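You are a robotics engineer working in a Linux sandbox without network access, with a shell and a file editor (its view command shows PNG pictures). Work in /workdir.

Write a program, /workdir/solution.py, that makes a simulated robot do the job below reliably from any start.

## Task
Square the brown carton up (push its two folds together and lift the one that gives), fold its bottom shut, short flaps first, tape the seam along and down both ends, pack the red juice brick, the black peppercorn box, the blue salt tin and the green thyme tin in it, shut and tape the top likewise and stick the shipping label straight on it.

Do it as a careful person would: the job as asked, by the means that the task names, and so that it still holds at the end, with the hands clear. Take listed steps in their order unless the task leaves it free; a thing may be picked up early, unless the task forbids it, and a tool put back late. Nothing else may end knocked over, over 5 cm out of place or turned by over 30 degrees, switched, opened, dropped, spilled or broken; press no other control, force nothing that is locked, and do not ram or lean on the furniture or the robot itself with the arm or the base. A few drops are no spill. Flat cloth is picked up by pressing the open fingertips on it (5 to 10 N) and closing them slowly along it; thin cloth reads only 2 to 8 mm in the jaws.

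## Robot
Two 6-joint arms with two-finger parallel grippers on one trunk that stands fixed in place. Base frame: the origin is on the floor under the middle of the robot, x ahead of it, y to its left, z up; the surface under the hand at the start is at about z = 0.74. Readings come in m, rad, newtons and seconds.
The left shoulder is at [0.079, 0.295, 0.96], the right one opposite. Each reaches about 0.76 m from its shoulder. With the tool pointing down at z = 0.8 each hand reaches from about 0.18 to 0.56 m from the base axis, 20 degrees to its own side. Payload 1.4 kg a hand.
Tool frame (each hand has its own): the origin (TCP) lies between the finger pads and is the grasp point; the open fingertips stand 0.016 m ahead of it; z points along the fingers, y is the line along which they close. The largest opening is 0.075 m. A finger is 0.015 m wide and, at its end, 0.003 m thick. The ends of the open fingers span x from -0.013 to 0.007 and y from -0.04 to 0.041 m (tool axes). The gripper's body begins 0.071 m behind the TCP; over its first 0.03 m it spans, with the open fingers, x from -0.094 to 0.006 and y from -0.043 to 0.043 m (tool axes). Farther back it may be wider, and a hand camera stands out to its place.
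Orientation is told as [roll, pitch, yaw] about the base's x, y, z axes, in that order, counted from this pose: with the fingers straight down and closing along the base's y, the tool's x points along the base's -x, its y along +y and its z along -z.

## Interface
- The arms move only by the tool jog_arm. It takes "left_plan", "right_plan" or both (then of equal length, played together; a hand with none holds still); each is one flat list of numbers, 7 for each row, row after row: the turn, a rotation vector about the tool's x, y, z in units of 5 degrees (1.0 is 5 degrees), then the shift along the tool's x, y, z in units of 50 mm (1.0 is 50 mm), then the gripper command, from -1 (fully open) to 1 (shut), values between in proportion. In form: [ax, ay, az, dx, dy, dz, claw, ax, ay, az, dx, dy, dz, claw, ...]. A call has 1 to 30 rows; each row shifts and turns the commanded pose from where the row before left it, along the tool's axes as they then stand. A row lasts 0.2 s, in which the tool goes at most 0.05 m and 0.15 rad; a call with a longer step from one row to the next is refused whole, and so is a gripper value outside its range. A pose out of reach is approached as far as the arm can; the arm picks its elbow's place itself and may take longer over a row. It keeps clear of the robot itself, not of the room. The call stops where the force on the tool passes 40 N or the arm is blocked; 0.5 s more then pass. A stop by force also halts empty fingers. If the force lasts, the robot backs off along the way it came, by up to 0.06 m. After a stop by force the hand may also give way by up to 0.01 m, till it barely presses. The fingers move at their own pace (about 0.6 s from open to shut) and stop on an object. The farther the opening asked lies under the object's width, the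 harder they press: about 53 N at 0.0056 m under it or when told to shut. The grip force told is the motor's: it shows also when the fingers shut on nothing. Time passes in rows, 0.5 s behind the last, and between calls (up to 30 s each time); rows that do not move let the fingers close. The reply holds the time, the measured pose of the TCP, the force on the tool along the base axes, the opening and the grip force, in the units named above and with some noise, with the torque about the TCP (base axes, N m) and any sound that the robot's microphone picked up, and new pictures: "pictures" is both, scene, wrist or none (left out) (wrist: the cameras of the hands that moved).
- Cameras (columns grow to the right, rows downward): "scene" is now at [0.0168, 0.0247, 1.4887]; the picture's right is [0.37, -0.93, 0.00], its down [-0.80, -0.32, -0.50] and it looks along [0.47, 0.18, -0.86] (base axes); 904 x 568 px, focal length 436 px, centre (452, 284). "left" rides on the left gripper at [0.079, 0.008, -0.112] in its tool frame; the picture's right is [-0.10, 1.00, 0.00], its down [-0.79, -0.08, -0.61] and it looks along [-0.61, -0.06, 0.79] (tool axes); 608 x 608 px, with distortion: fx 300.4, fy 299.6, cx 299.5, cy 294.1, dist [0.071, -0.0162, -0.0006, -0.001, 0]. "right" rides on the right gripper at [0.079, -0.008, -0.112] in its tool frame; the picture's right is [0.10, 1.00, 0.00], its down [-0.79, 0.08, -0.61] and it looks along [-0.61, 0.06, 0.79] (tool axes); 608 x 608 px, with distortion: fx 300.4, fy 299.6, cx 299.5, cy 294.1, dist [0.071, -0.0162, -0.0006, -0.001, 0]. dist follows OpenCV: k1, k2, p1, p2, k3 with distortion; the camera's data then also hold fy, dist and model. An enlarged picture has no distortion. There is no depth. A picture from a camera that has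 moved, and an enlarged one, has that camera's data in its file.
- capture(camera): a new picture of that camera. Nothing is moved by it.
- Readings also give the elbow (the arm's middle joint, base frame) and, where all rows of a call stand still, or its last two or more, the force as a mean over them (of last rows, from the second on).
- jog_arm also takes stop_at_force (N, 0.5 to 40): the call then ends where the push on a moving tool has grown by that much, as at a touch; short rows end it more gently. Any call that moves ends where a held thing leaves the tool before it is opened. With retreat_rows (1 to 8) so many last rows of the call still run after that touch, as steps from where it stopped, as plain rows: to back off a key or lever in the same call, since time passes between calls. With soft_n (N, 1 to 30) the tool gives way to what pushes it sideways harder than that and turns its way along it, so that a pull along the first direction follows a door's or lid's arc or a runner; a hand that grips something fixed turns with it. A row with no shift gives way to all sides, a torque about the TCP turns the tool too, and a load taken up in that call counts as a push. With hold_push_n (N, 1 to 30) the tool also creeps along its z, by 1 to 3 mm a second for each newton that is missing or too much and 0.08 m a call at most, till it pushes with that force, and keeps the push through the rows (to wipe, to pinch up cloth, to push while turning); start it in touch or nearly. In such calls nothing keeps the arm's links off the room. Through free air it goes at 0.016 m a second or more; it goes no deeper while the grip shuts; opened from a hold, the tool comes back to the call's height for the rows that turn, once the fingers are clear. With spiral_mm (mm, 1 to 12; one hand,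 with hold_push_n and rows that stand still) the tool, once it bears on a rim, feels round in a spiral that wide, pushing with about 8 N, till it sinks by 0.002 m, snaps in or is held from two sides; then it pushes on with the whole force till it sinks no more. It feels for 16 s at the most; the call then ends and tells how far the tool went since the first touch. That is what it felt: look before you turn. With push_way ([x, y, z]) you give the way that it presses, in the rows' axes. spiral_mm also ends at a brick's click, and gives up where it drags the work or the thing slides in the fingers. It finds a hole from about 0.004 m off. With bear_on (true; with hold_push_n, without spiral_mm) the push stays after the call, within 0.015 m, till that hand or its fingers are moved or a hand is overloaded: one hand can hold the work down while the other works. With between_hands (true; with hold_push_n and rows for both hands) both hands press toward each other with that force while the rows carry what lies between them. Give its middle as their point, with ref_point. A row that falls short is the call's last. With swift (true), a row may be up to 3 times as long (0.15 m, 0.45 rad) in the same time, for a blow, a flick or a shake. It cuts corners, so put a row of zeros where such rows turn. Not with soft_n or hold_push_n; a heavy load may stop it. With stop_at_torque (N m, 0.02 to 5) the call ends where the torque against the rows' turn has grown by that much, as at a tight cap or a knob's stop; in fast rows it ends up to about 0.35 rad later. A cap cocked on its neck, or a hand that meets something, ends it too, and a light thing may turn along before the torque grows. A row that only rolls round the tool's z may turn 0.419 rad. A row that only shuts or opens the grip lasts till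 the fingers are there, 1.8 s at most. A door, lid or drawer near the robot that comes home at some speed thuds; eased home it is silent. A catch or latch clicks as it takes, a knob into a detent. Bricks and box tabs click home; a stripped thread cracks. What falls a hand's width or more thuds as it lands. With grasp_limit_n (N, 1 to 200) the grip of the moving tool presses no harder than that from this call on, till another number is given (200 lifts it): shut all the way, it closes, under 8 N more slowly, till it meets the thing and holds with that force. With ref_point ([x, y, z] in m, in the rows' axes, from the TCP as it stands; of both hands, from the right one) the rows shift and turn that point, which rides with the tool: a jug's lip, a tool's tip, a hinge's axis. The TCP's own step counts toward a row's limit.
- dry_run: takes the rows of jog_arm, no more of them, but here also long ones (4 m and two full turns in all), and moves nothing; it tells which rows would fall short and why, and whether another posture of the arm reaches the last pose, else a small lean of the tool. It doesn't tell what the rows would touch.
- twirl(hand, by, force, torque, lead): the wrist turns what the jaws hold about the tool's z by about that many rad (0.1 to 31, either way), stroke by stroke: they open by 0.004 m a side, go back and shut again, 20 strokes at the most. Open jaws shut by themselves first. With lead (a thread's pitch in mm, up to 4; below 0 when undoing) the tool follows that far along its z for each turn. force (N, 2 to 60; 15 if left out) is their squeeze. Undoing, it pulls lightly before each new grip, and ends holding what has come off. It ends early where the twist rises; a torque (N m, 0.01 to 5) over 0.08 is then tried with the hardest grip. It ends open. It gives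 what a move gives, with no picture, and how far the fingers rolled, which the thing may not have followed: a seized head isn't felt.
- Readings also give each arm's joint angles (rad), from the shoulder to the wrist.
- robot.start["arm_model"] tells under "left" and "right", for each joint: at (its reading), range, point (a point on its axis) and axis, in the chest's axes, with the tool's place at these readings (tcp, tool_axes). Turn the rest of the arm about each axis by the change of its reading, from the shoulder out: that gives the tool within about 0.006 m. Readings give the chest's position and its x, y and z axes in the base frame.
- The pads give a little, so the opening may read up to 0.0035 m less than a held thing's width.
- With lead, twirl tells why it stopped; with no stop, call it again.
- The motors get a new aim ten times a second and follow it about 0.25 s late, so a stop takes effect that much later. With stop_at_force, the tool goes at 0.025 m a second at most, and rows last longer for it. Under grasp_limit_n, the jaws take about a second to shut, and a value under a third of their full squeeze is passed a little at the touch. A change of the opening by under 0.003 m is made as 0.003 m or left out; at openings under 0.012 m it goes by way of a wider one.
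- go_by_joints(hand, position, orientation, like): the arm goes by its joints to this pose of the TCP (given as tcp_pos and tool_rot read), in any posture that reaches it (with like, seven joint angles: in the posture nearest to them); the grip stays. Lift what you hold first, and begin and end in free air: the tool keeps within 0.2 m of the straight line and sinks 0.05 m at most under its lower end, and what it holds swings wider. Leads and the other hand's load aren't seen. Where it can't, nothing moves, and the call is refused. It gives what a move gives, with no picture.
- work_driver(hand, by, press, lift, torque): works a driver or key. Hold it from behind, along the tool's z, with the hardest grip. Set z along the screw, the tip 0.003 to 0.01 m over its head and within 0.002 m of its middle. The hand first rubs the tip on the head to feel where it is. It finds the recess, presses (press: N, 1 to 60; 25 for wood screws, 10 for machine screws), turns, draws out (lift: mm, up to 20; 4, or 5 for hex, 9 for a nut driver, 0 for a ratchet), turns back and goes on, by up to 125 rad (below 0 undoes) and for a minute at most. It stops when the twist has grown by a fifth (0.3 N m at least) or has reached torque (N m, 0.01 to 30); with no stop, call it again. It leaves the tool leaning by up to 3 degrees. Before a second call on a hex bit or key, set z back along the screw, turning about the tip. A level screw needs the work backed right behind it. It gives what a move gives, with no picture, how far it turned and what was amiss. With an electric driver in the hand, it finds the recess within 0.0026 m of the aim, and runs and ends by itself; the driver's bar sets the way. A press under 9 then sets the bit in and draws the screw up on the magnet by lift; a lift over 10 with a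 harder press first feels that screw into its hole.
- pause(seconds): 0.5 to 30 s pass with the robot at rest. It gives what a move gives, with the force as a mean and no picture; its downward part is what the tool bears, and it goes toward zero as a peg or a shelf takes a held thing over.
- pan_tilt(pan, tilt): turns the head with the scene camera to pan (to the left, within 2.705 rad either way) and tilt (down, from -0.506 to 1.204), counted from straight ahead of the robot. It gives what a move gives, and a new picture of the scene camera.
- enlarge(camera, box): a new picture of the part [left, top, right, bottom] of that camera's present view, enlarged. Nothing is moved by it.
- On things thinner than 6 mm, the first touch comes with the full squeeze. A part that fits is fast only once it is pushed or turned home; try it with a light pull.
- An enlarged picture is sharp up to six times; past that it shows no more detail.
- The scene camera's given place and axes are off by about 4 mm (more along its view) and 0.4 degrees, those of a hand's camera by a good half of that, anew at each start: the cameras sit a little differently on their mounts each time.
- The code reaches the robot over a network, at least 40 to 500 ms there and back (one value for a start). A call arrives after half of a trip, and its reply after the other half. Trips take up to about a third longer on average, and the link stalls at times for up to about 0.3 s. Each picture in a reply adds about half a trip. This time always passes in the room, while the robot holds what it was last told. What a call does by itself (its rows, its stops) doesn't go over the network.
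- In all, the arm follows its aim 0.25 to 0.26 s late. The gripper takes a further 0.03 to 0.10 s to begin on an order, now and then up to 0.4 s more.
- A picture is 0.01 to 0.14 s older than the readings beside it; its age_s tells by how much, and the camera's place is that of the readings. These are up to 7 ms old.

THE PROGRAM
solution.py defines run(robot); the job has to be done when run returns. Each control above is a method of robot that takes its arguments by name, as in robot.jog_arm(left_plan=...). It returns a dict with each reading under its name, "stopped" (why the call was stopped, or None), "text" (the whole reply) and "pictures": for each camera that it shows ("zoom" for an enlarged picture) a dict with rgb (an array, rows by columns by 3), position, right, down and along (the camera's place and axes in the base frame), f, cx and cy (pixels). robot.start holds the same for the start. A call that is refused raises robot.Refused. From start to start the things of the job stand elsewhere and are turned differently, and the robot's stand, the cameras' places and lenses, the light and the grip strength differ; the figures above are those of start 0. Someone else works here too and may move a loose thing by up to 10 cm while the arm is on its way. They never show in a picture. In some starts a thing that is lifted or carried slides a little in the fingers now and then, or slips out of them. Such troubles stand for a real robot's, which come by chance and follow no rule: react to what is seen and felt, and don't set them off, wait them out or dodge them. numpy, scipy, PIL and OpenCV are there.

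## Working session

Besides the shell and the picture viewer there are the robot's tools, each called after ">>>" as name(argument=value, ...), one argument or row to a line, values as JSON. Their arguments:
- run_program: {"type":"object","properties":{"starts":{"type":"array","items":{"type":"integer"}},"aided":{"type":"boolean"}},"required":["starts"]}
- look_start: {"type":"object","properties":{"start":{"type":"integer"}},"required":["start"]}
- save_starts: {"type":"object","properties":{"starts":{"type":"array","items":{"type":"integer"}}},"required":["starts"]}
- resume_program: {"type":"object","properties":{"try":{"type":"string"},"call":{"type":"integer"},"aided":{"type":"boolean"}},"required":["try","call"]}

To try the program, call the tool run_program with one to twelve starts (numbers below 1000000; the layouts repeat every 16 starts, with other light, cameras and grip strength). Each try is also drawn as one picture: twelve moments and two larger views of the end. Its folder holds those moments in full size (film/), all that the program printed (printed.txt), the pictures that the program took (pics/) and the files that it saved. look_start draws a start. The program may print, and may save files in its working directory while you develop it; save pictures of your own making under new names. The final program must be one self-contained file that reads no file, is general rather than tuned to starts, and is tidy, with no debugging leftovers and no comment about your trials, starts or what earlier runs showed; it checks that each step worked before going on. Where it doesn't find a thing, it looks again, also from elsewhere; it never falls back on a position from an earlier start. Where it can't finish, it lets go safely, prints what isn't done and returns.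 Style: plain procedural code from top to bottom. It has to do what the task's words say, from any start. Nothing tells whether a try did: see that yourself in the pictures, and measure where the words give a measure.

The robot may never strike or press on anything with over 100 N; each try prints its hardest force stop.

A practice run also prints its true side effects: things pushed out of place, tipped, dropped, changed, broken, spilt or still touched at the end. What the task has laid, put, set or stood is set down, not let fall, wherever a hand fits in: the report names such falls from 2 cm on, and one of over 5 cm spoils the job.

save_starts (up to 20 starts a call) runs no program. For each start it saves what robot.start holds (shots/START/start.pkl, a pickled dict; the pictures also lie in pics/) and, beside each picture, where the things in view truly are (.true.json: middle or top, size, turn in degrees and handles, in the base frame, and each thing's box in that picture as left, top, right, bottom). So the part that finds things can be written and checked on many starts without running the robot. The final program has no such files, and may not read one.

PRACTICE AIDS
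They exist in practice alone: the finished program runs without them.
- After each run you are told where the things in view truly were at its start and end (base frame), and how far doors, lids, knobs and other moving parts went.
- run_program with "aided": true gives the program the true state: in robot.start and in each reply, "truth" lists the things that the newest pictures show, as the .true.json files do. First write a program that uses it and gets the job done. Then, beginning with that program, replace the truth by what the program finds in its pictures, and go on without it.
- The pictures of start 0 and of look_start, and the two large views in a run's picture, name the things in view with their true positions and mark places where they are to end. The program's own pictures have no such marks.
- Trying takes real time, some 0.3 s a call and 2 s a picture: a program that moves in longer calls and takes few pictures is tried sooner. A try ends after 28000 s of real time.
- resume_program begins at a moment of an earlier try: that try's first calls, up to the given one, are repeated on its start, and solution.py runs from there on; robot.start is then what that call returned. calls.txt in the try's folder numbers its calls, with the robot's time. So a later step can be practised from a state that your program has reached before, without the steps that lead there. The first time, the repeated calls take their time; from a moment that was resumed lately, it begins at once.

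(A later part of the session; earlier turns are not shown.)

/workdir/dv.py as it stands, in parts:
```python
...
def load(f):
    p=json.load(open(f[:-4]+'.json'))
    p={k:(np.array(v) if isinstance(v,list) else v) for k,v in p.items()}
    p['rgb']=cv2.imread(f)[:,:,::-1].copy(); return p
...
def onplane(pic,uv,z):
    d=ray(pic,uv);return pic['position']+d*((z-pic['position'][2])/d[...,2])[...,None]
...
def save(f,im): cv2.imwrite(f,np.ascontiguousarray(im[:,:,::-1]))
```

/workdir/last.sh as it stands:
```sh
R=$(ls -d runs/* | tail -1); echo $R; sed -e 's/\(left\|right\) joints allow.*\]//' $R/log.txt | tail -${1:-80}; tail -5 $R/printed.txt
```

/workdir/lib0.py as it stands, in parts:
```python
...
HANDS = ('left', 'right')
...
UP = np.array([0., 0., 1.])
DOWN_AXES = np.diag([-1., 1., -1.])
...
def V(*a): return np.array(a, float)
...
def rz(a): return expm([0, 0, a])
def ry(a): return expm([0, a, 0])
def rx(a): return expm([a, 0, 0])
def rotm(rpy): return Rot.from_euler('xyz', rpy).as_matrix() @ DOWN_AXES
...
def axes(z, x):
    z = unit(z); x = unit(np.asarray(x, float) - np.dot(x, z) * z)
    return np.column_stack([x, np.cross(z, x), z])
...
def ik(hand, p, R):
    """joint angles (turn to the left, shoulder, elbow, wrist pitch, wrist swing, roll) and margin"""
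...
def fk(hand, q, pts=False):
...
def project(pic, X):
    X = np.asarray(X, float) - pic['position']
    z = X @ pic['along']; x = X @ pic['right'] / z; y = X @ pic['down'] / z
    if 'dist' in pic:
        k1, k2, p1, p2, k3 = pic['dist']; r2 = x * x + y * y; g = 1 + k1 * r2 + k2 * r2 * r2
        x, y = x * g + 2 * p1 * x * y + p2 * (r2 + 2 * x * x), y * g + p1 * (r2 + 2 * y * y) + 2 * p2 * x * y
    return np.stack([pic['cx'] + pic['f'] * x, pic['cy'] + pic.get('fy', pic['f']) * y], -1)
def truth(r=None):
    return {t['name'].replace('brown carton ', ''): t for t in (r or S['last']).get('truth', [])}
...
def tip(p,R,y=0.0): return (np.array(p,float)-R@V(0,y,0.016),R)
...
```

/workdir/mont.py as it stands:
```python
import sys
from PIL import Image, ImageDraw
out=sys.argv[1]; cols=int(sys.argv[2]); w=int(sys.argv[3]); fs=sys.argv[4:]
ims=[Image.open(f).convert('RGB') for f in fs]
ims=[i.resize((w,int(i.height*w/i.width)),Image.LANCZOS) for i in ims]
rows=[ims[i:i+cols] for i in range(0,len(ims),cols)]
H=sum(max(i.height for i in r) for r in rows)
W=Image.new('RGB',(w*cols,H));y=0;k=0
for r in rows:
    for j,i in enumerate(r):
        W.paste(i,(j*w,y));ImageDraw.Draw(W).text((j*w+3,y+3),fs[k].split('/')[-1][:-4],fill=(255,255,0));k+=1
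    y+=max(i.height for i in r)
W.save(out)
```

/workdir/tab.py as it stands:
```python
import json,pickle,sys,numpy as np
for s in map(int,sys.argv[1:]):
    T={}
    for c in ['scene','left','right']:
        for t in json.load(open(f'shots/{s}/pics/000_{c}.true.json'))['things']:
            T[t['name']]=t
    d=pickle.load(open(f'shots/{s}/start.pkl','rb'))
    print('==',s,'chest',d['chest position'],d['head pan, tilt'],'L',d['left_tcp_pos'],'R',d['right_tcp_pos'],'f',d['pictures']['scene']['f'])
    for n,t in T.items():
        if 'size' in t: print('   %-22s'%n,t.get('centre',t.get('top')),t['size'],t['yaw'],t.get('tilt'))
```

>>> run_program(
  starts=[6],
  aided=true,
)

```text
start 6: the program ran to its end; ended at 41 s after 31 calls; force stops 0; side effects: kit carton back bottom is still touched; picture: runs/013_start6/film.png
truly, at the start (base frame, m): brown carton middle [0.505, 0.1, 0.742], turned -90.0 degrees; red juice brick middle [0.398, 0.269, 0.758], turned 2.0 degrees; brown carton inside top [0.458, 0.1, 0.818], turned -90.0 degrees; black peppercorn box middle [0.41, 0.37, 0.755], turned 0.0 degrees; blue salt tin middle [0.594, 0.443, 0.76], turned -133.0 degrees; green thyme tin middle [0.488, 0.39, 0.759], turned -179.0 degrees; shipping label middle [0.65, 0.3, 0.815], turned -90.0 degrees; brown carton back bottom flap middle [0.414, -0.05, 0.751], turned to 0.0 degrees (shut 90.0, open 0.0); brown carton front bottom flap middle [0.414, 0.1, 0.742], turned to 0.0 degrees (shut 90.0, open 0.0); brown carton left bottom flap middle [0.418, 0.13, 0.748], turned to 0.0 degrees (shut 90.0, open 0.0); brown carton right bottom flap middle [0.418, -0.08, 0.744], turned to -0.0 degrees (shut 90.0, open 0.0); brown carton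 back wall middle [0.505, -0.05, 0.751], turned to 178.0 degrees (shut 90.0, open 0.0); brown carton left wall middle [0.505, 0.13, 0.748], turned to 2.0 degrees (shut 90.0, open 0.0); brown carton back top flap middle [0.596, -0.05, 0.751], turned to 0.0 degrees (shut 90.0, open 0.0); brown carton left top flap middle [0.592, 0.13, 0.748], turned to 0.0 degrees (shut 90.0, open 0.0); brown carton front top flap middle [0.596, 0.1, 0.742], turned to 0.0 degrees (shut 90.0, open 0.0)
truly, at the end (base frame, m): brown carton middle [0.51, 0.106, 0.742], turned -89.0 degrees; red juice brick middle [0.398, 0.269, 0.758], turned 2.0 degrees; brown carton inside top [0.462, 0.106, 0.818], turned -89.0 degrees; black peppercorn box middle [0.41, 0.37, 0.755], turned 0.0 degrees; blue salt tin middle [0.594, 0.443, 0.76], turned -133.0 degrees; green thyme tin middle [0.488, 0.39, 0.759], turned -179.0 degrees; shipping label middle [0.65, 0.3, 0.815], turned -90.0 degrees; brown carton back bottom flap middle [0.42, -0.045, 0.75], turned to 0.4 degrees (shut 90.0, open 0.0); brown carton back wall middle [0.511, -0.044, 0.751], turned to 178.0 degrees (shut 90.0, open 0.0); brown carton front bottom flap middle [0.418, 0.105, 0.742], turned to 0.1 degrees (shut 90.0, open 0.0); brown carton back top flap middle [0.602, -0.043, 0.751], turned to 0.0 degrees (shut 90.0, open 0.0); brown carton left bottom flap middle [0.422, 0.135, 0.748], turned to 0.0 degrees (shut 90.0, open 0.0); brown carton left wall middle [0.509, 0.136, 0.748], turned to 2.0 degrees (shut 90.0, open 0.0); brown carton front top flap middle [0.601, 0.107, 0.742], turned to 0.0 degrees (shut 90.0, open 0.0); brown carton left top flap middle [0.597, 0.137, 0.748], turned to 0.0 degrees (shut 90.0, open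 0.0); red tape gun middle [0.554, -0.281, 0.769], turned 10.0 degrees
truly, parts that move: brown carton back bottom flap turns from 90 (shut) to 0 (open) degrees: 0 at the start, 0 to 0.5 on the way, 0.4 at the end; brown carton front bottom flap turns from 90 (shut) to 0 (open) degrees: 0 at the start, 0 to 0.1 on the way, 0.1 at the end; brown carton left bottom flap turns from 90 (shut) to 0 (open) degrees: 0 at the start, 0 to 0 on the way, 0 at the end; brown carton right bottom flap turns from 90 (shut) to 0 (open) degrees: -0 at the start, -0.1 to -0 on the way, -0 at the end; brown carton back wall turns from 90 (shut) to 0 (open) degrees: 178 at the start, 178 to 178 on the way, 178 at the end; brown carton left wall turns from 90 (shut) to 0 (open) degrees: 2 at the start, 2 to 2 on the way, 2 at the end; brown carton back top flap turns from 90 (shut) to 0 (open) degrees: 0 at the start, 0 to 0 on the way, 0 at the end; brown carton left top flap turns from 90 (shut) to 0 (open) degrees: 0 at the start, 0 to 0 on the way, 0 at the end
```

```bash
cd /workdir; sh last.sh 100 | grep -v '^#[0-9]* t=[0-9.]* .*o=0.0[0-9]*$'; R=$(ls -d runs/* | tail -1); python mont.py v/a.png 4 400 $R/pics/*zoom.png $(ls $R/pics/*scene.png | tail -1)
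```

```text
runs/013_start6
UNREACHABLE right [0.4836 0.     0.8159] [ 0.585   1.3815  0.2402  1.4471 -0.0481  0.5832] -0.1108490151519459
LIMIT right 12 [ 0.585   1.3815  0.2402  1.4471 -0.0481  0.5832] 1.1102230246251565e-15
LIMIT right 10 [ 0.585   1.5667  0.281   1.3237 -0.0697  0.5832] 0.0010747781849096416
    right [-0.0577 -0.1181  0.016 ] [ -0.7916  -0.456  -26.9942]
#4 t=10.4 l p=[0.3897 0.1024 0.8477] e=[ 53.3 132.4  39.2] er=[-11.2  19.2  25.4] F=[-1.4  3.6  1. ] o=0.0000 left hand out of reach, approached as far as the arm can: row 12 (row 12: the arm would meet the other arm; short by 0.024 m and 0.105 rad)
#5 t=11.3 l p=[0.3898 0.1023 0.8477] e=[  8.4 132.3 105.2] er=[-11.2  19.2  25.4] F=[-2.7  2.9  1. ] o=0.0000 left hand out of reach, approached as far as the arm can: row 1 (row 1: the arm would meet the other arm; short by 0.012 m and 0.0 rad)
    left [-0.106   0.0054  0.095 ] [ 62.7015   7.5271 -37.6984]
   T  ([0.51, 0.106, 0.742], -89.0, 0) bbf:0.4 btf:0.0 bw:178.0 fbf:0.1 ftf:0.0 lbf:0.0 ltf:0.0 lw:2.0 rbf:-0.0
   T edge ([0.51, 0.106, 0.742], -89.0, 0) bbf:0.4 btf:0.0 bw:178.0 fbf:0.1 ftf:0.0 lbf:0.0 ltf:0.0 lw:2.0 rbf:-0.0
    left [-0.1168  0.1521  0.1818] [ 94.023   31.9696 -57.8803]
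   T 0.008 ([0.51, 0.106, 0.742], -89.0, 0) bbf:0.4 btf:0.0 bw:178.0 fbf:0.1 ftf:0.0 lbf:0.0 ltf:0.0 lw:2.0
    left [-0.0834 -0.0205  0.2632] [51.5964 -9.1219 -3.2174]
   T 0.016 ([0.51, 0.106, 0.742], -89.0, 0) bbf:0.4 btf:0.0 bw:178.0 fbf:0.1 ftf:0.0 lbf:0.0 ltf:0.0 lw:2.0
    left [-0.0798 -0.0156  0.2644] [49.2257 -9.3992 -1.6446]
   T 0.024 ([0.51, 0.106, 0.742], -89.0, 0) bbf:0.4 btf:0.0 bw:178.0 fbf:0.1 ftf:0.0 lbf:0.0 ltf:0.0 lw:2.0
    left [-0.0746 -0.013   0.2745] [47.8807 -9.615  -0.1696]
   T 0.032 ([0.51, 0.106, 0.742], -89.0, 0) bbf:0.4 btf:0.0 bw:178.0 fbf:0.1 ftf:0.0 lbf:0.0 ltf:0.0 lw:2.0
    left [-0.0705 -0.0134  0.2815] [46.3426 -9.3115  1.0993]
   T 0.01 None bbf:0.4 btf:0.0 bw:178.0 fbf:0.1 ftf:0.0 lbf:0.0 ltf:0.0 lw:2.0
    left [-0.0512  0.1219  0.3235] [46.2082  5.723   1.0955]
   T 0.02 None bbf:0.4 btf:0.0 bw:178.0 fbf:0.1 ftf:0.0 lbf:0.0 ltf:0.0 lw:2.0
    left [-0.0507  0.124   0.3158] [51.3978  7.801  -2.5062]
   T 0.03 None bbf:0.4 btf:0.0 bw:178.0 fbf:0.1 ftf:0.0 lbf:0.0 ltf:0.0 lw:2.0
    left [-0.0464  0.1264  0.3094] [53.7535  8.5093 -4.0412]
   T 0.04 None bbf:0.4 btf:0.0 bw:178.0 fbf:0.1 ftf:0.0 lbf:0.0 ltf:0.0 lw:2.0
    left [-0.0399  0.1305  0.3016] [53.7008  8.9681 -4.4261]
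   T 0.05 None bbf:0.4 btf:0.0 bw:178.0 fbf:0.1 ftf:0.0 lbf:0.0 ltf:0.0 lw:2.0
    left [-0.0349  0.1343  0.2932] [55.1009  9.6676 -5.8889]
   T  ([0.51, 0.106, 0.742], -89.0, 0) bbf:0.4 btf:0.0 bw:178.0 fbf:0.1 ftf:0.0 lbf:0.0 ltf:0.0 lw:2.0
```

View /workdir/v/a.png

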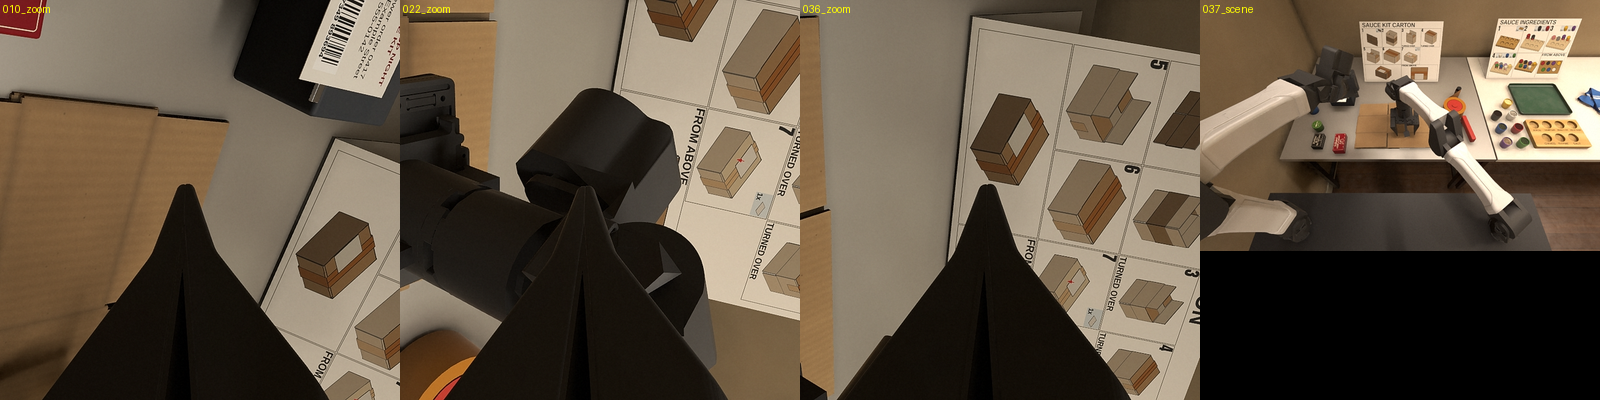

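```bash
cd /workdir; python tab.py 0 1 2 3 4 5 6 7 8 9 10 11 12 13 14 15 | grep -E '==|brown carton  |gun|feeder|leaflet|brick' | sed -e 's/chest.*//' -e 's/\[[0-9., ]*\] \(-\?[0-9.]*\) 0$/\1/' | tr -s ' ' | tr '\n' ' ' | sed 's/==/\n/g'; python - <<'E'
import pickle
d=pickle.load(open('/workdir/runs/007_start0/truth.pkl','rb'))
print(type(d), d if not isinstance(d,(list,dict)) else (list(d)[:30] if isinstance(d,dict) else len(d)))
E
```

```text
 0   brown carton [0.449, -0.025, 0.742] -124.0  red juice brick [0.367, 0.168, 0.758] -97.0 
 1   brown carton [0.413, 0.04, 0.742] -105.0  red juice brick [0.348, 0.387, 0.758] 56.0  label feeder [0.583, 0.243, 0.777] -96.0 
 2   brown carton [0.368, -0.245, 0.742] -166.0  red juice brick [0.421, -0.031, 0.758] -65.0  label feeder [0.647, -0.234, 0.777] -128.0 
 3   brown carton [0.394, -0.03, 0.742] 7.0  red juice brick [0.422, 0.218, 0.758] 29.0  red tape gun [0.455, -0.279, 0.769] 5.0 
 4   brown carton [0.459, 0.059, 0.742] -111.0  red juice brick [0.337, 0.388, 0.758] 155.0  label feeder [0.644, 0.217, 0.777] -108.0 
 5   brown carton [0.355, 0.0, 0.742] -90.0  red juice brick [0.269, 0.156, 0.758] -179.0  label feeder [0.526, 0.2, 0.777] -90.0 
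 6   brown carton [0.505, 0.1, 0.742] -90.0  red juice brick [0.398, 0.269, 0.758] 2.0 
 7   brown carton [0.391, -0.005, 0.742] -87.0  red juice brick [0.306, 0.318, 0.758] 68.0  label feeder [0.575, 0.15, 0.777] -92.0 
 8   brown carton [0.251, -0.18, 0.742] -135.0  red juice brick [0.415, -0.086, 0.758] 83.0  label feeder [0.513, -0.16, 0.777] -135.0 
 9   brown carton [0.251, -0.18, 0.742] -135.0  red juice brick [0.53, 0.056, 0.758] -106.0  label feeder [0.513, -0.16, 0.777] -135.0  leaflet [0.455, -0.533, 0.873] -135.0 
 10   brown carton [0.355, 0.0, 0.742] -90.0  red juice brick [0.311, 0.171, 0.758] 97.0  label feeder [0.526, 0.2, 0.777] -90.0 
 11   brown carton [0.405, 0.05, 0.742] -90.0  red juice brick [0.497, 0.362, 0.758] -11.0  label feeder [0.576, 0.25, 0.777] -90.0 
 12   red juice brick [0.296, 0.224, 0.758] -56.0  label feeder [0.554, 0.353, 0.777] -115.0  red tape gun [0.427, -0.3, 0.769] 12.0 
 13   brown carton [0.393, -0.04, 0.742] -73.0  red juice brick [0.337, 0.263, 0.758] -95.0  label feeder [0.576, 0.19, 0.777] -100.0 
 14   brown carton [0.507, 0.003, 0.742] -91.0  red juice brick [0.379, 0.316, 0.758] 0.0  label feeder [0.677, 0.181, 0.777] -87.0 
 15   brown carton [0.521, 0.04, 0.742] -93.0  red juice brick [0.347, 0.281, 0.758] 82.0  label feeder [0.602, 0.32, 0.777] -73.0  red tape gun [0.481, -0.286, 0.769] 12.0 <class 'list'> 3
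```

```bash
cd /workdir; python mont.py v/a.png 2 904 runs/013_start6/pics/037_scene.png runs/012_start6/pics/016_scene.png runs/007_start5/pics/$(ls runs/007_start5/pics | grep scene.png | sed -n 3p) shots/3/pics/000_scene.png; cat runs/012_start6/pics/016_scene.json; cat runs/012_start6/calls.txt | cut -c1-200 | head -20
```

```text
{"position": [0.024, -0.0001, 1.4918], "right": [0.0003, -1.0, -0.0001], "down": [-0.8405, -0.0002, -0.5418], "along": [0.5418, 0.0002, -0.8405], "f": 412.8, "cx": 452.0, "cy": 284.0, "age_s": 0.034}1 1.3 s pan_tilt
2 4.8 s jog_arm
3 7.7 s jog_arm
4 11.4 s jog_arm
5 14.1 s jog_arm
6 15.4 s jog_arm
7 15.7 s capture
8 16.0 s enlarge
9 17.2 s jog_arm
10 18.1 s jog_arm
11 19.1 s jog_arm
12 20.0 s jog_arm
13 20.2 s capture
14 22.4 s jog_arm
15 25.1 s jog_arm
16 25.4 s capture
17 30.4 s jog_arm
18 31.7 s jog_arm
19 32.9 s jog_arm
20 34.1 s jog_arm
```

View /workdir/v/a.png

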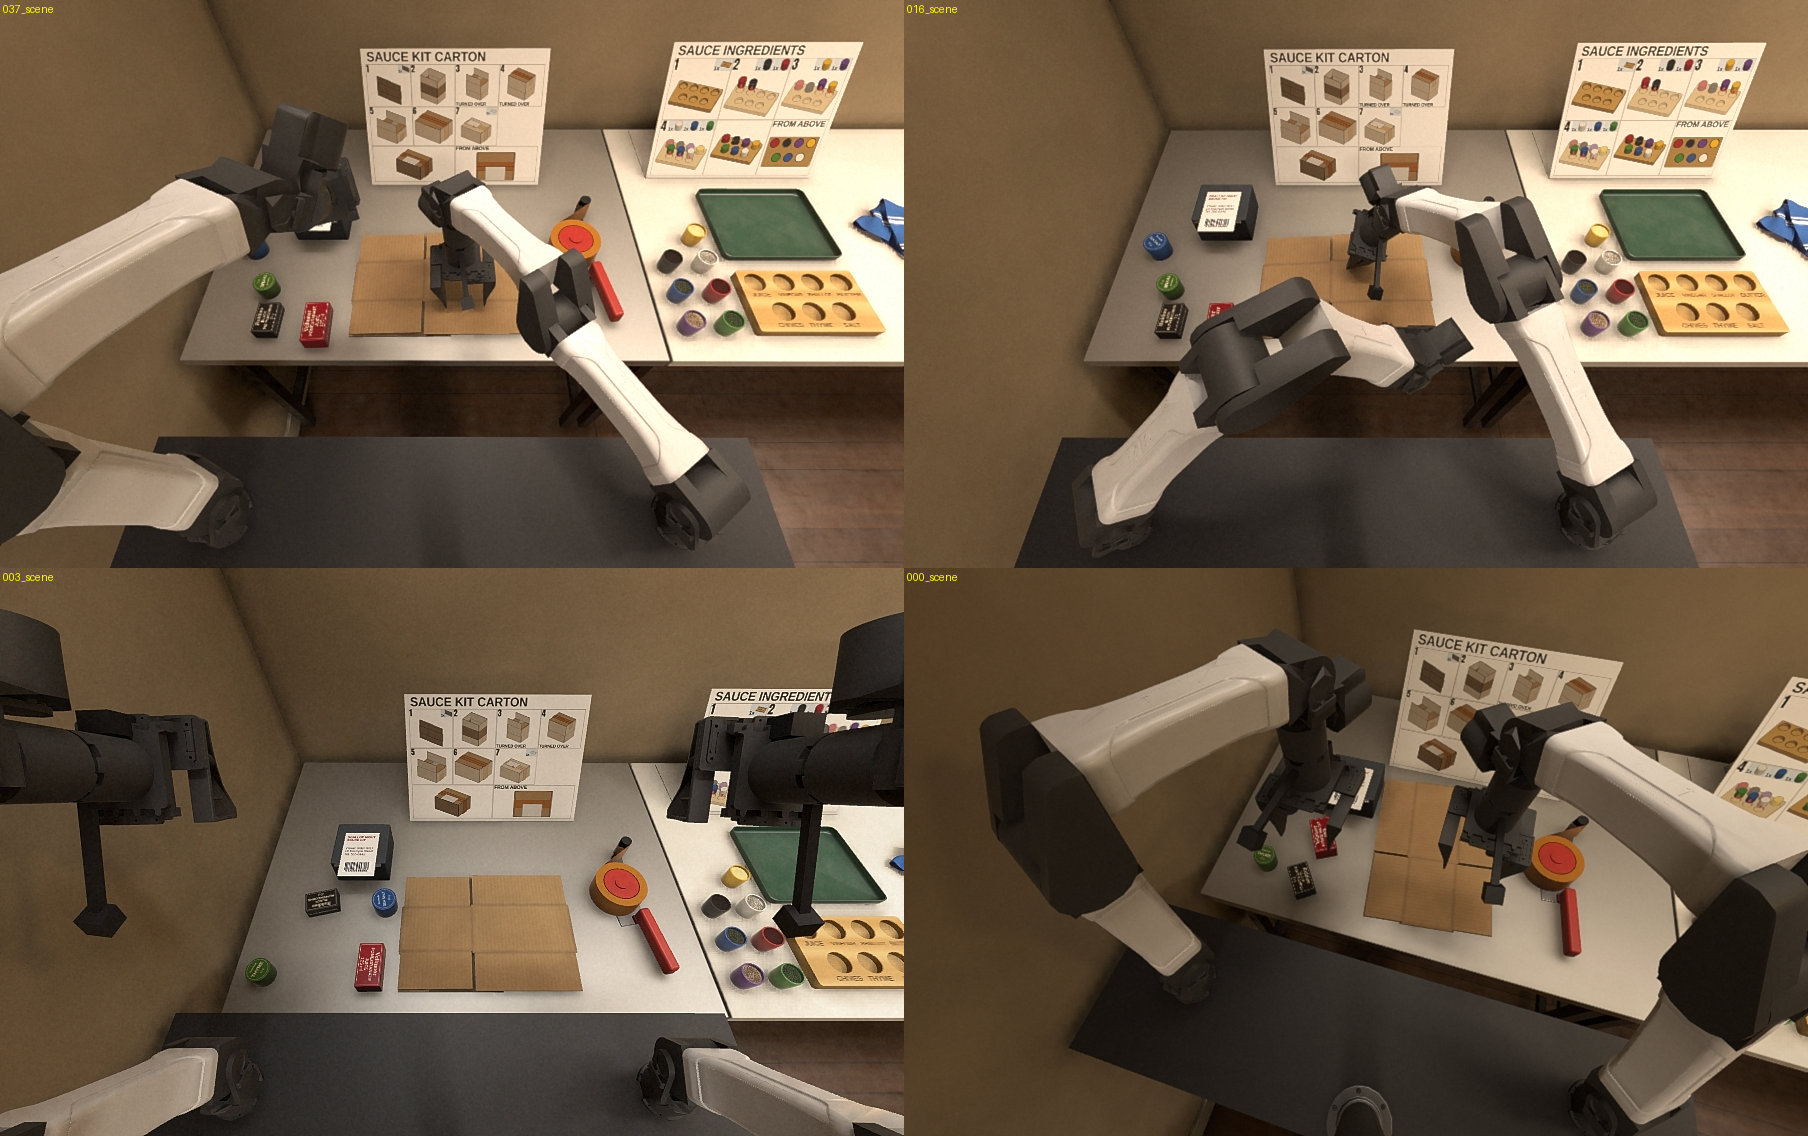

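```bash
cd /workdir; cat > body.py <<'E'
def hand_balls(width):
    """balls (x, y, z, r) that cover the hand, in the tool frame"""
    b = [(-0.044, 0, -0.166, 0.033), (-0.044, 0, -0.13, 0.031), (0.085, 0, -0.122, 0.021), (0.055, 0, -0.127, 0.009), (0.035, 0, -0.129, 0.009), (0.012, 0, -0.131, 0.009)]
    b += [(x, y, -0.087, 0.018) for x in (-0.078, -0.044, -0.01) for y in (-0.03, 0, 0.03)]
    for s in (-1, 1):
        for x, y, z, r in ((0.002, 0.001, 0.013, 0.003), (-0.008, 0.001, 0.013, 0.003), (0.001, 0.002, 0, 0.004), (-0.014, 0.002, 0, 0.004),
                           (0, 0.004, -0.015, 0.006), (-0.026, 0.004, -0.015, 0.006), (-0.002, 0.008, -0.035, 0.009), (-0.024, 0.008, -0.035, 0.009), (-0.048, 0.008, -0.035, 0.009),
                           (-0.006, 0.014, -0.06, 0.014), (-0.04, 0.014, -0.06, 0.014), (-0.076, 0.014, -0.06, 0.014)):
            b.append((x, s * (width / 2 + y), z, r))
    return np.array(b)
def arm_balls(hand, q, width=0.0, held=None):
    s, e, f, w = fk(hand, q, True); p, R = fk(hand, q); A = rz(q[0])
    a = q[1] + q[2]; out = A @ V(-np.cos(a), 0, np.sin(a)); fore = A @ V(np.sin(a), 0, np.cos(a))
    dip = a + q[3] - np.pi / 2; top = A @ V(np.sin(dip), 0, np.cos(dip)); side = A[:, 1]
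    b = [np.r_[s + (e - s) * t, 0.04] for t in (0, 0.25, 0.5, 0.75)] + [np.r_[e, 0.048], np.r_[e + 0.055 * out + 0.025 * fore, 0.048]]
    b += [np.r_[f - t * fore, r] for t, r in ((0.16, 0.042), (0.11, 0.038), (0.055, 0.036), (0, 0.04))]
    b += [np.r_[w + 0.055 * top, 0.036], np.r_[(w + f) / 2 + 0.03 * top, 0.03]]
    h = hand_balls(width) if held is None else np.vstack([hand_balls(width), held])
    return np.vstack([b, np.column_stack([p + h[:, :3] @ R.T, h[:, 3]])])
E
cat > t1.py <<'E'
exec(open('dv.py').read());exec(open('body.py').read())
def draw(pic,B):
    im=pic['rgb'].copy();im=(255*(im/255.)**0.6).astype(np.uint8)
    for b in B:
        z=(b[:3]-pic['position'])@pic['along']
        if z<0.03: continue
        u=project(pic,b[:3]);cv2.circle(im,(int(u[0]),int(u[1])),int(pic['f']*b[3]/z),(0,255,0),1)
    return im
ims=[]
for s in (3,2):
    d=pickle.load(open(f'shots/{s}/start.pkl','rb'));pic={k:(np.array(v) if isinstance(v,list) else v) for k,v in d['pictures']['scene'].items()}
    B=np.vstack([arm_balls(h,ik(h,np.array(d[h+'_tcp_pos']),rotm(d[h+'_tool_rot']))[0],0.075) for h in HANDS]);ims.append(draw(pic,B))
pic=load('runs/007_start5/pics/003_scene.png');ims.append(draw(pic,np.vstack([arm_balls(h,V(0,-0.35,1.5,1.25,0,0),0.075) for h in HANDS])))
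pic=load('runs/012_start6/pics/016_scene.png')
print(onplane(pic,[[160,437],[748,438],[112,565],[793,565]],0.893),onplane(pic,[[160,437],[748,438]],0.9))
RR=rx(30*D)@ry(-15*D)@DOWN_AXES;RL=axes(V(np.sin(40*D),0,-np.cos(40*D)),V(0,1,0))
ims.append(draw(pic,np.vstack([arm_balls('right',ik('right',V(0.5327,0.0122,0.7705),RR)[0]),arm_balls('left',ik('left',*tip(V(0.505-0.1136,-0.0386,0.7555),RL))[0])])))
save('v/a.png',np.vstack([np.hstack(ims[:2]),np.hstack(ims[2:])]))
E
python t1.py
```

```text
[[ 0.1563  0.4068  0.893 ]
 [ 0.1552 -0.4118  0.893 ]
 [ 0.0089  0.4078  0.893 ]
 [ 0.0091 -0.4091  0.893 ]] [[ 0.1548  0.402   0.9   ]
 [ 0.1537 -0.407   0.9   ]]
```

View /workdir/v/a.png

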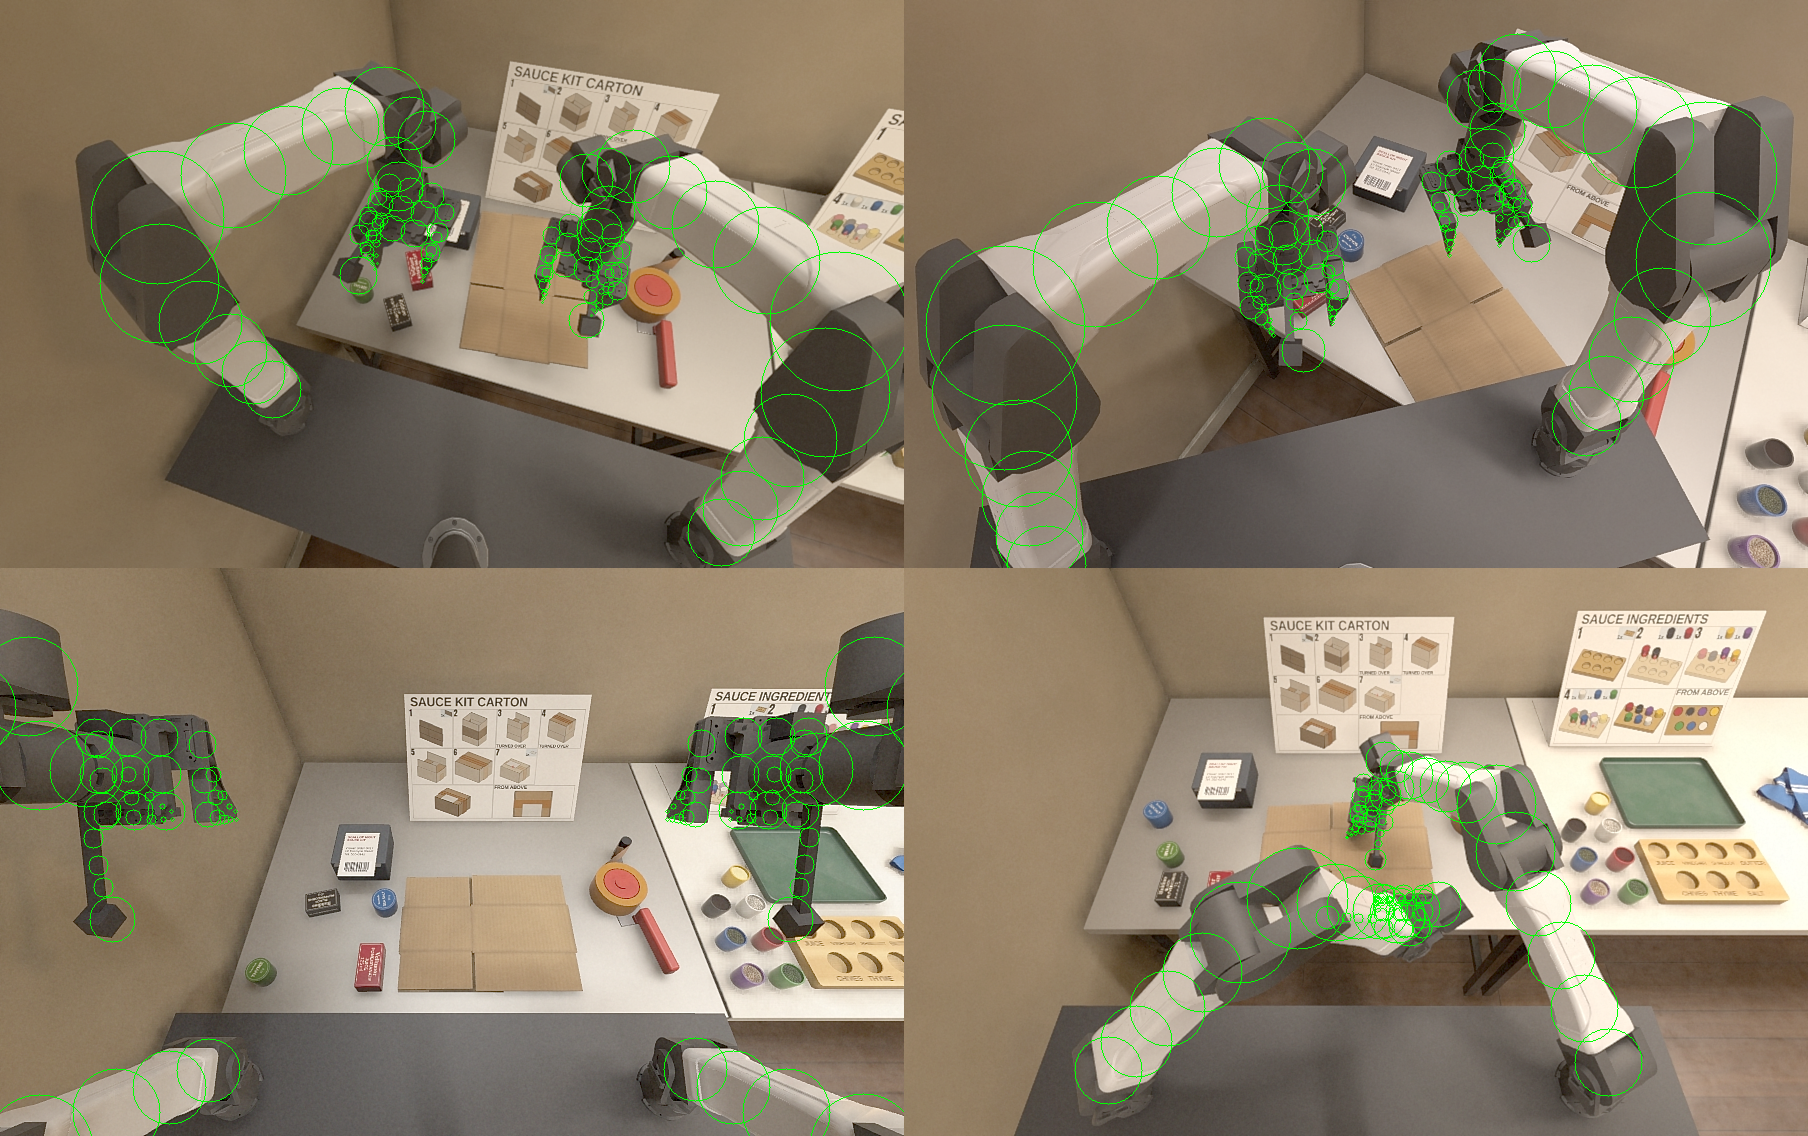

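```bash
cd /workdir; sed -i 's/np.r_\[w + 0.055 \* top, 0.036\]/np.r_[w + 0.062 * top, 0.042]/' body.py; ls -t v | head -30; ls runs/003_start5/pics runs/004_start5/pics runs/005_start5/pics runs/002_start5/pics| grep png | tr '\n' ' '
```

```text
a.png
b.png
all1.png
all0.png
000_left.png 000_right.png 000_scene.png 000_left.png 000_right.png 000_scene.png 003_scene.png 004_zoom.png 005_zoom.png 006_zoom.png 007_zoom.png 009_right.png 011_left.png 012_scene.png 000_left.png 000_right.png 000_scene.png 002_scene.png 003_zoom.png 004_scene.png 005_zoom.png 009_right.png 011_right.png 014_right.png 019_left.png 023_right.png 000_left.png 000_right.png 000_scene.png 004_right.png 005_zoom.png 009_right.png 010_zoom.png 015_right.png 016_zoom.png 020_right.png 021_zoom.png 027_left.png 028_zoom.png 030_left.png 031_zoom.png 034_left.png 035_zoom.png 
```

```bash
cd /workdir; P=runs/005_start5/pics; python mont.py v/a.png 3 560 $P/005_zoom.png $P/010_zoom.png $P/016_zoom.png $P/021_zoom.png $P/028_zoom.png $P/031_zoom.png
```

```text
(no output)
```

View /workdir/v/a.png

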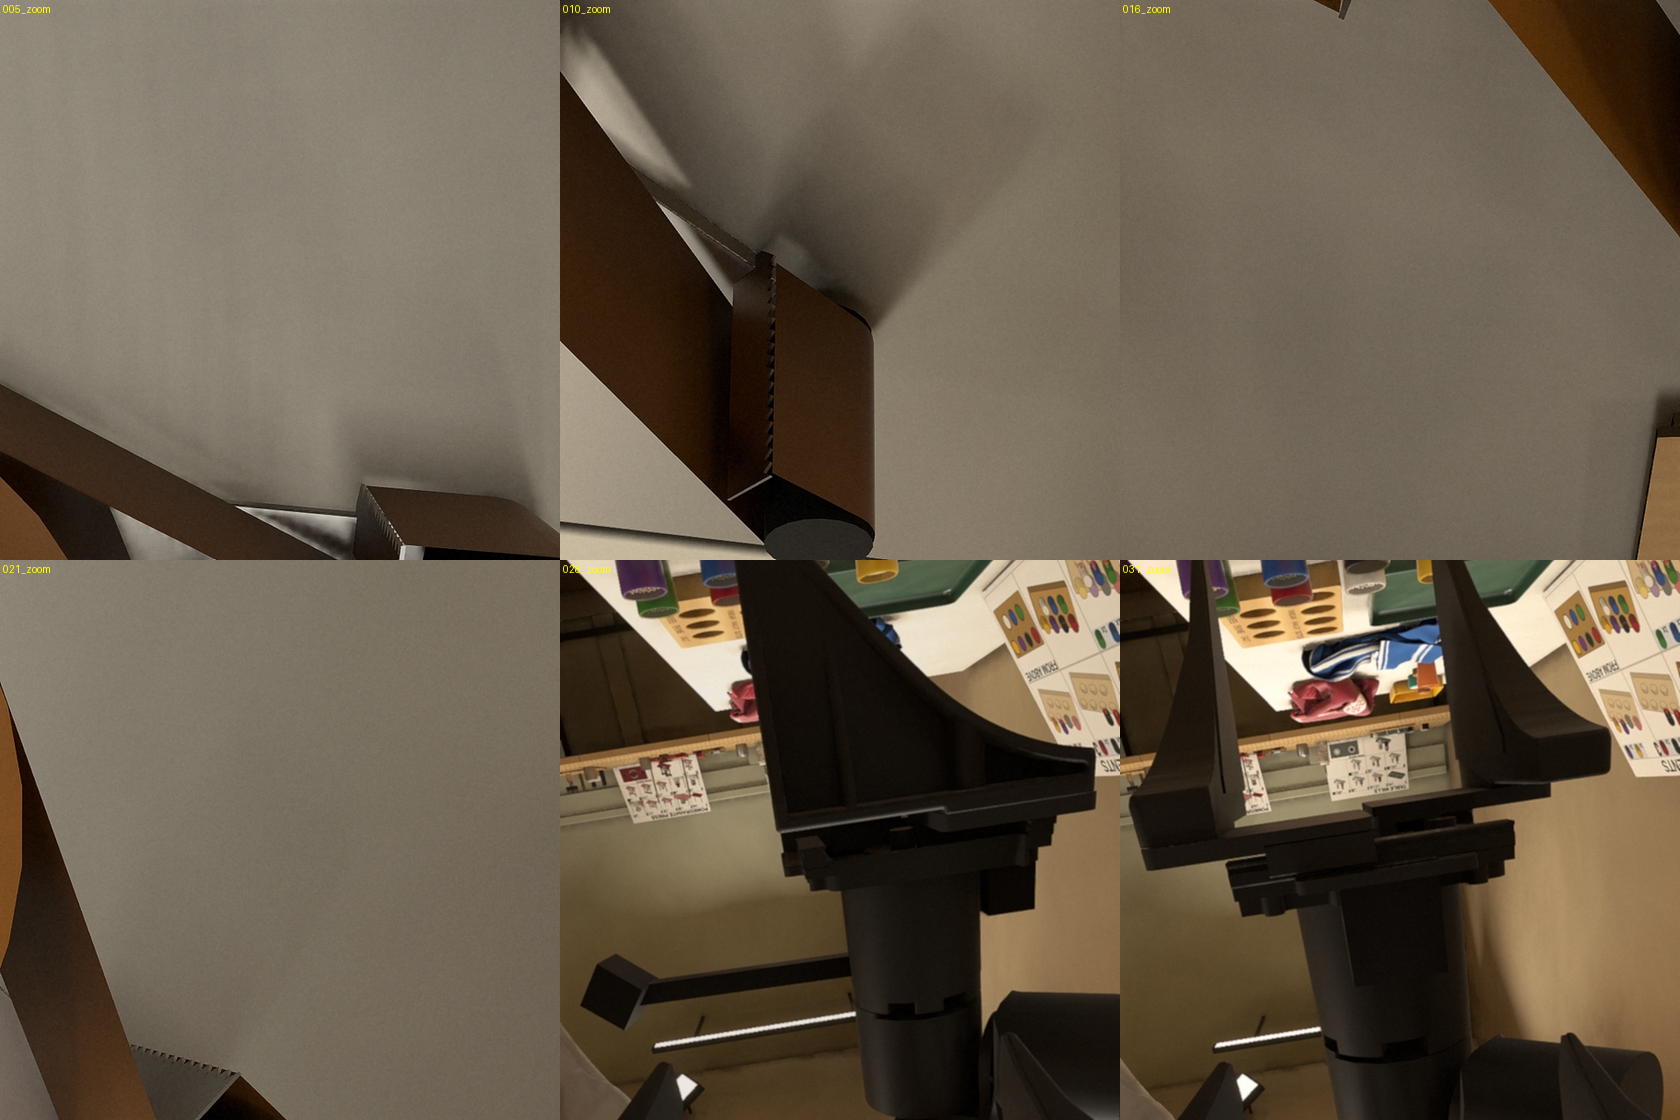

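```bash
cd /workdir; cat > t2.py <<'E'
exec(open('dv.py').read());exec(open('body.py').read())
ROLLER=V(0.1415,-0.0505,0)
def grasp(g,flip,xg):
    z=V(np.sin(g),0,-np.cos(g));return V(xg,-0.017,0),axes(z,V(1 if flip else -1,0,0))
def gun_pose(r,t,beta):
    x=-np.sin(beta)*t-np.cos(beta)*UP;y=-np.cos(beta)*t+np.sin(beta)*UP
    G=np.column_stack([x,y,np.cross(x,y)]);return r-G@ROLLER,G
def platec(B):
    d=np.maximum(np.abs(B[:,:3]-V(0,0,0.87))-V(0.157,0.41,0.025),0);return (np.linalg.norm(d,axis=1)-B[:,3])[3:].min()
def test(hand,g,flip,c,psi,top,b0=5,b1=50):
    t=V(np.cos(psi),np.sin(psi),0);gp,gR=grasp(g,flip,-0.06);m=9
    for s,z,b in ((-0.117,-0.05,b0),(-0.117,0.012,b0),(0,0.012,25),(0.117,0.012,b1),(0.117,-0.06,b1),(0.13,-0.07,15)):
        o,G=gun_pose(V(*c,top+z)+s*t,t,b*D);q,mm=ik(hand,o+G@gp,G@gR);m=min(m,mm)
        if m<0: return m
        m=min(m,platec(arm_balls(hand,q))*5)
    return m
for flip in (0,1):
  for g in (-40,-20,0,20,40,55,70):
    for top in (0.846,0.921):
        best=[]
        for psi in range(-180,180,15):
            b=max((test('right',g*D,flip,(x,y),psi*D,top),x,y) for x in (0.3,0.35,0.4,0.45,0.5) for y in (-0.2,-0.1,0,0.1))
            if b[0]>0.03: best.append('%d:%.2f(%.2f,%.1f)'%(psi,*b))
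        print('flip',flip,'g',g,'top',top,' '.join(best))
E
time python t2.py
```

```text
flip 0 g -40 top 0.846 
flip 0 g -40 top 0.921 
flip 0 g -20 top 0.846 
flip 0 g -20 top 0.921 
flip 0 g 0 top 0.846 
flip 0 g 0 top 0.921 
flip 0 g 20 top 0.846 
flip 0 g 20 top 0.921 -180:0.03(0.40,-0.1)
flip 0 g 40 top 0.846 
flip 0 g 40 top 0.921 
flip 0 g 55 top 0.846 
flip 0 g 55 top 0.921 
flip 0 g 70 top 0.846 
flip 0 g 70 top 0.921 
flip 1 g -40 top 0.846 
flip 1 g -40 top 0.921 
flip 1 g -20 top 0.846 
flip 1 g -20 top 0.921 90:0.09(0.50,-0.1) 105:0.15(0.50,0.0) 120:0.27(0.50,0.1) 135:0.27(0.50,0.1) 150:0.18(0.50,0.1) 165:0.04(0.50,0.1)
flip 1 g 0 top 0.846 -180:0.03(0.45,0.1) 60:0.18(0.45,-0.2) 75:0.36(0.50,-0.2) 90:0.47(0.50,-0.1) 105:0.34(0.50,0.0) 120:0.21(0.50,0.0) 135:0.17(0.50,0.1) 150:0.17(0.50,0.1) 165:0.17(0.50,0.1)
flip 1 g 0 top 0.921 -180:0.33(0.40,0.1) -165:0.13(0.35,0.1) -150:0.04(0.30,0.1) 60:0.11(0.40,-0.2) 75:0.38(0.50,-0.2) 90:0.58(0.50,-0.2) 105:0.64(0.50,-0.1) 120:0.57(0.50,0.0) 135:0.55(0.50,0.1) 150:0.51(0.50,0.0) 165:0.41(0.45,0.1)
flip 1 g 20 top 0.846 -180:0.04(0.40,0.1) 90:0.37(0.50,-0.2) 105:0.52(0.50,-0.2) 120:0.45(0.50,-0.1) 135:0.34(0.50,0.1) 150:0.24(0.50,0.1) 165:0.13(0.45,0.0)
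flip 1 g 20 top 0.921 -180:0.37(0.30,0.1) -165:0.06(0.30,0.0) 90:0.30(0.45,-0.2) 105:0.52(0.50,-0.2) 120:0.62(0.50,-0.2) 135:0.54(0.50,-0.1) 150:0.40(0.45,0.0) 165:0.38(0.35,0.1)
flip 1 g 40 top 0.846 -180:0.17(0.30,0.0) -165:0.10(0.30,0.0) 105:0.39(0.45,-0.2) 120:0.40(0.50,-0.2) 135:0.28(0.50,-0.1) 150:0.17(0.40,0.1) 165:0.17(0.35,0.0)
flip 1 g 40 top 0.921 120:0.43(0.45,-0.2) 135:0.46(0.40,-0.1) 150:0.41(0.35,-0.1) 165:0.35(0.30,0.0)
flip 1 g 55 top 0.846 -180:0.16(0.30,-0.1) 120:0.27(0.45,-0.2) 135:0.27(0.40,-0.2) 150:0.23(0.40,-0.1) 165:0.17(0.30,-0.1)
flip 1 g 55 top 0.921 
flip 1 g 70 top 0.846 
flip 1 g 70 top 0.921 
real	0m3.756s
user	0m3.841s
sys	0m0.042s
```

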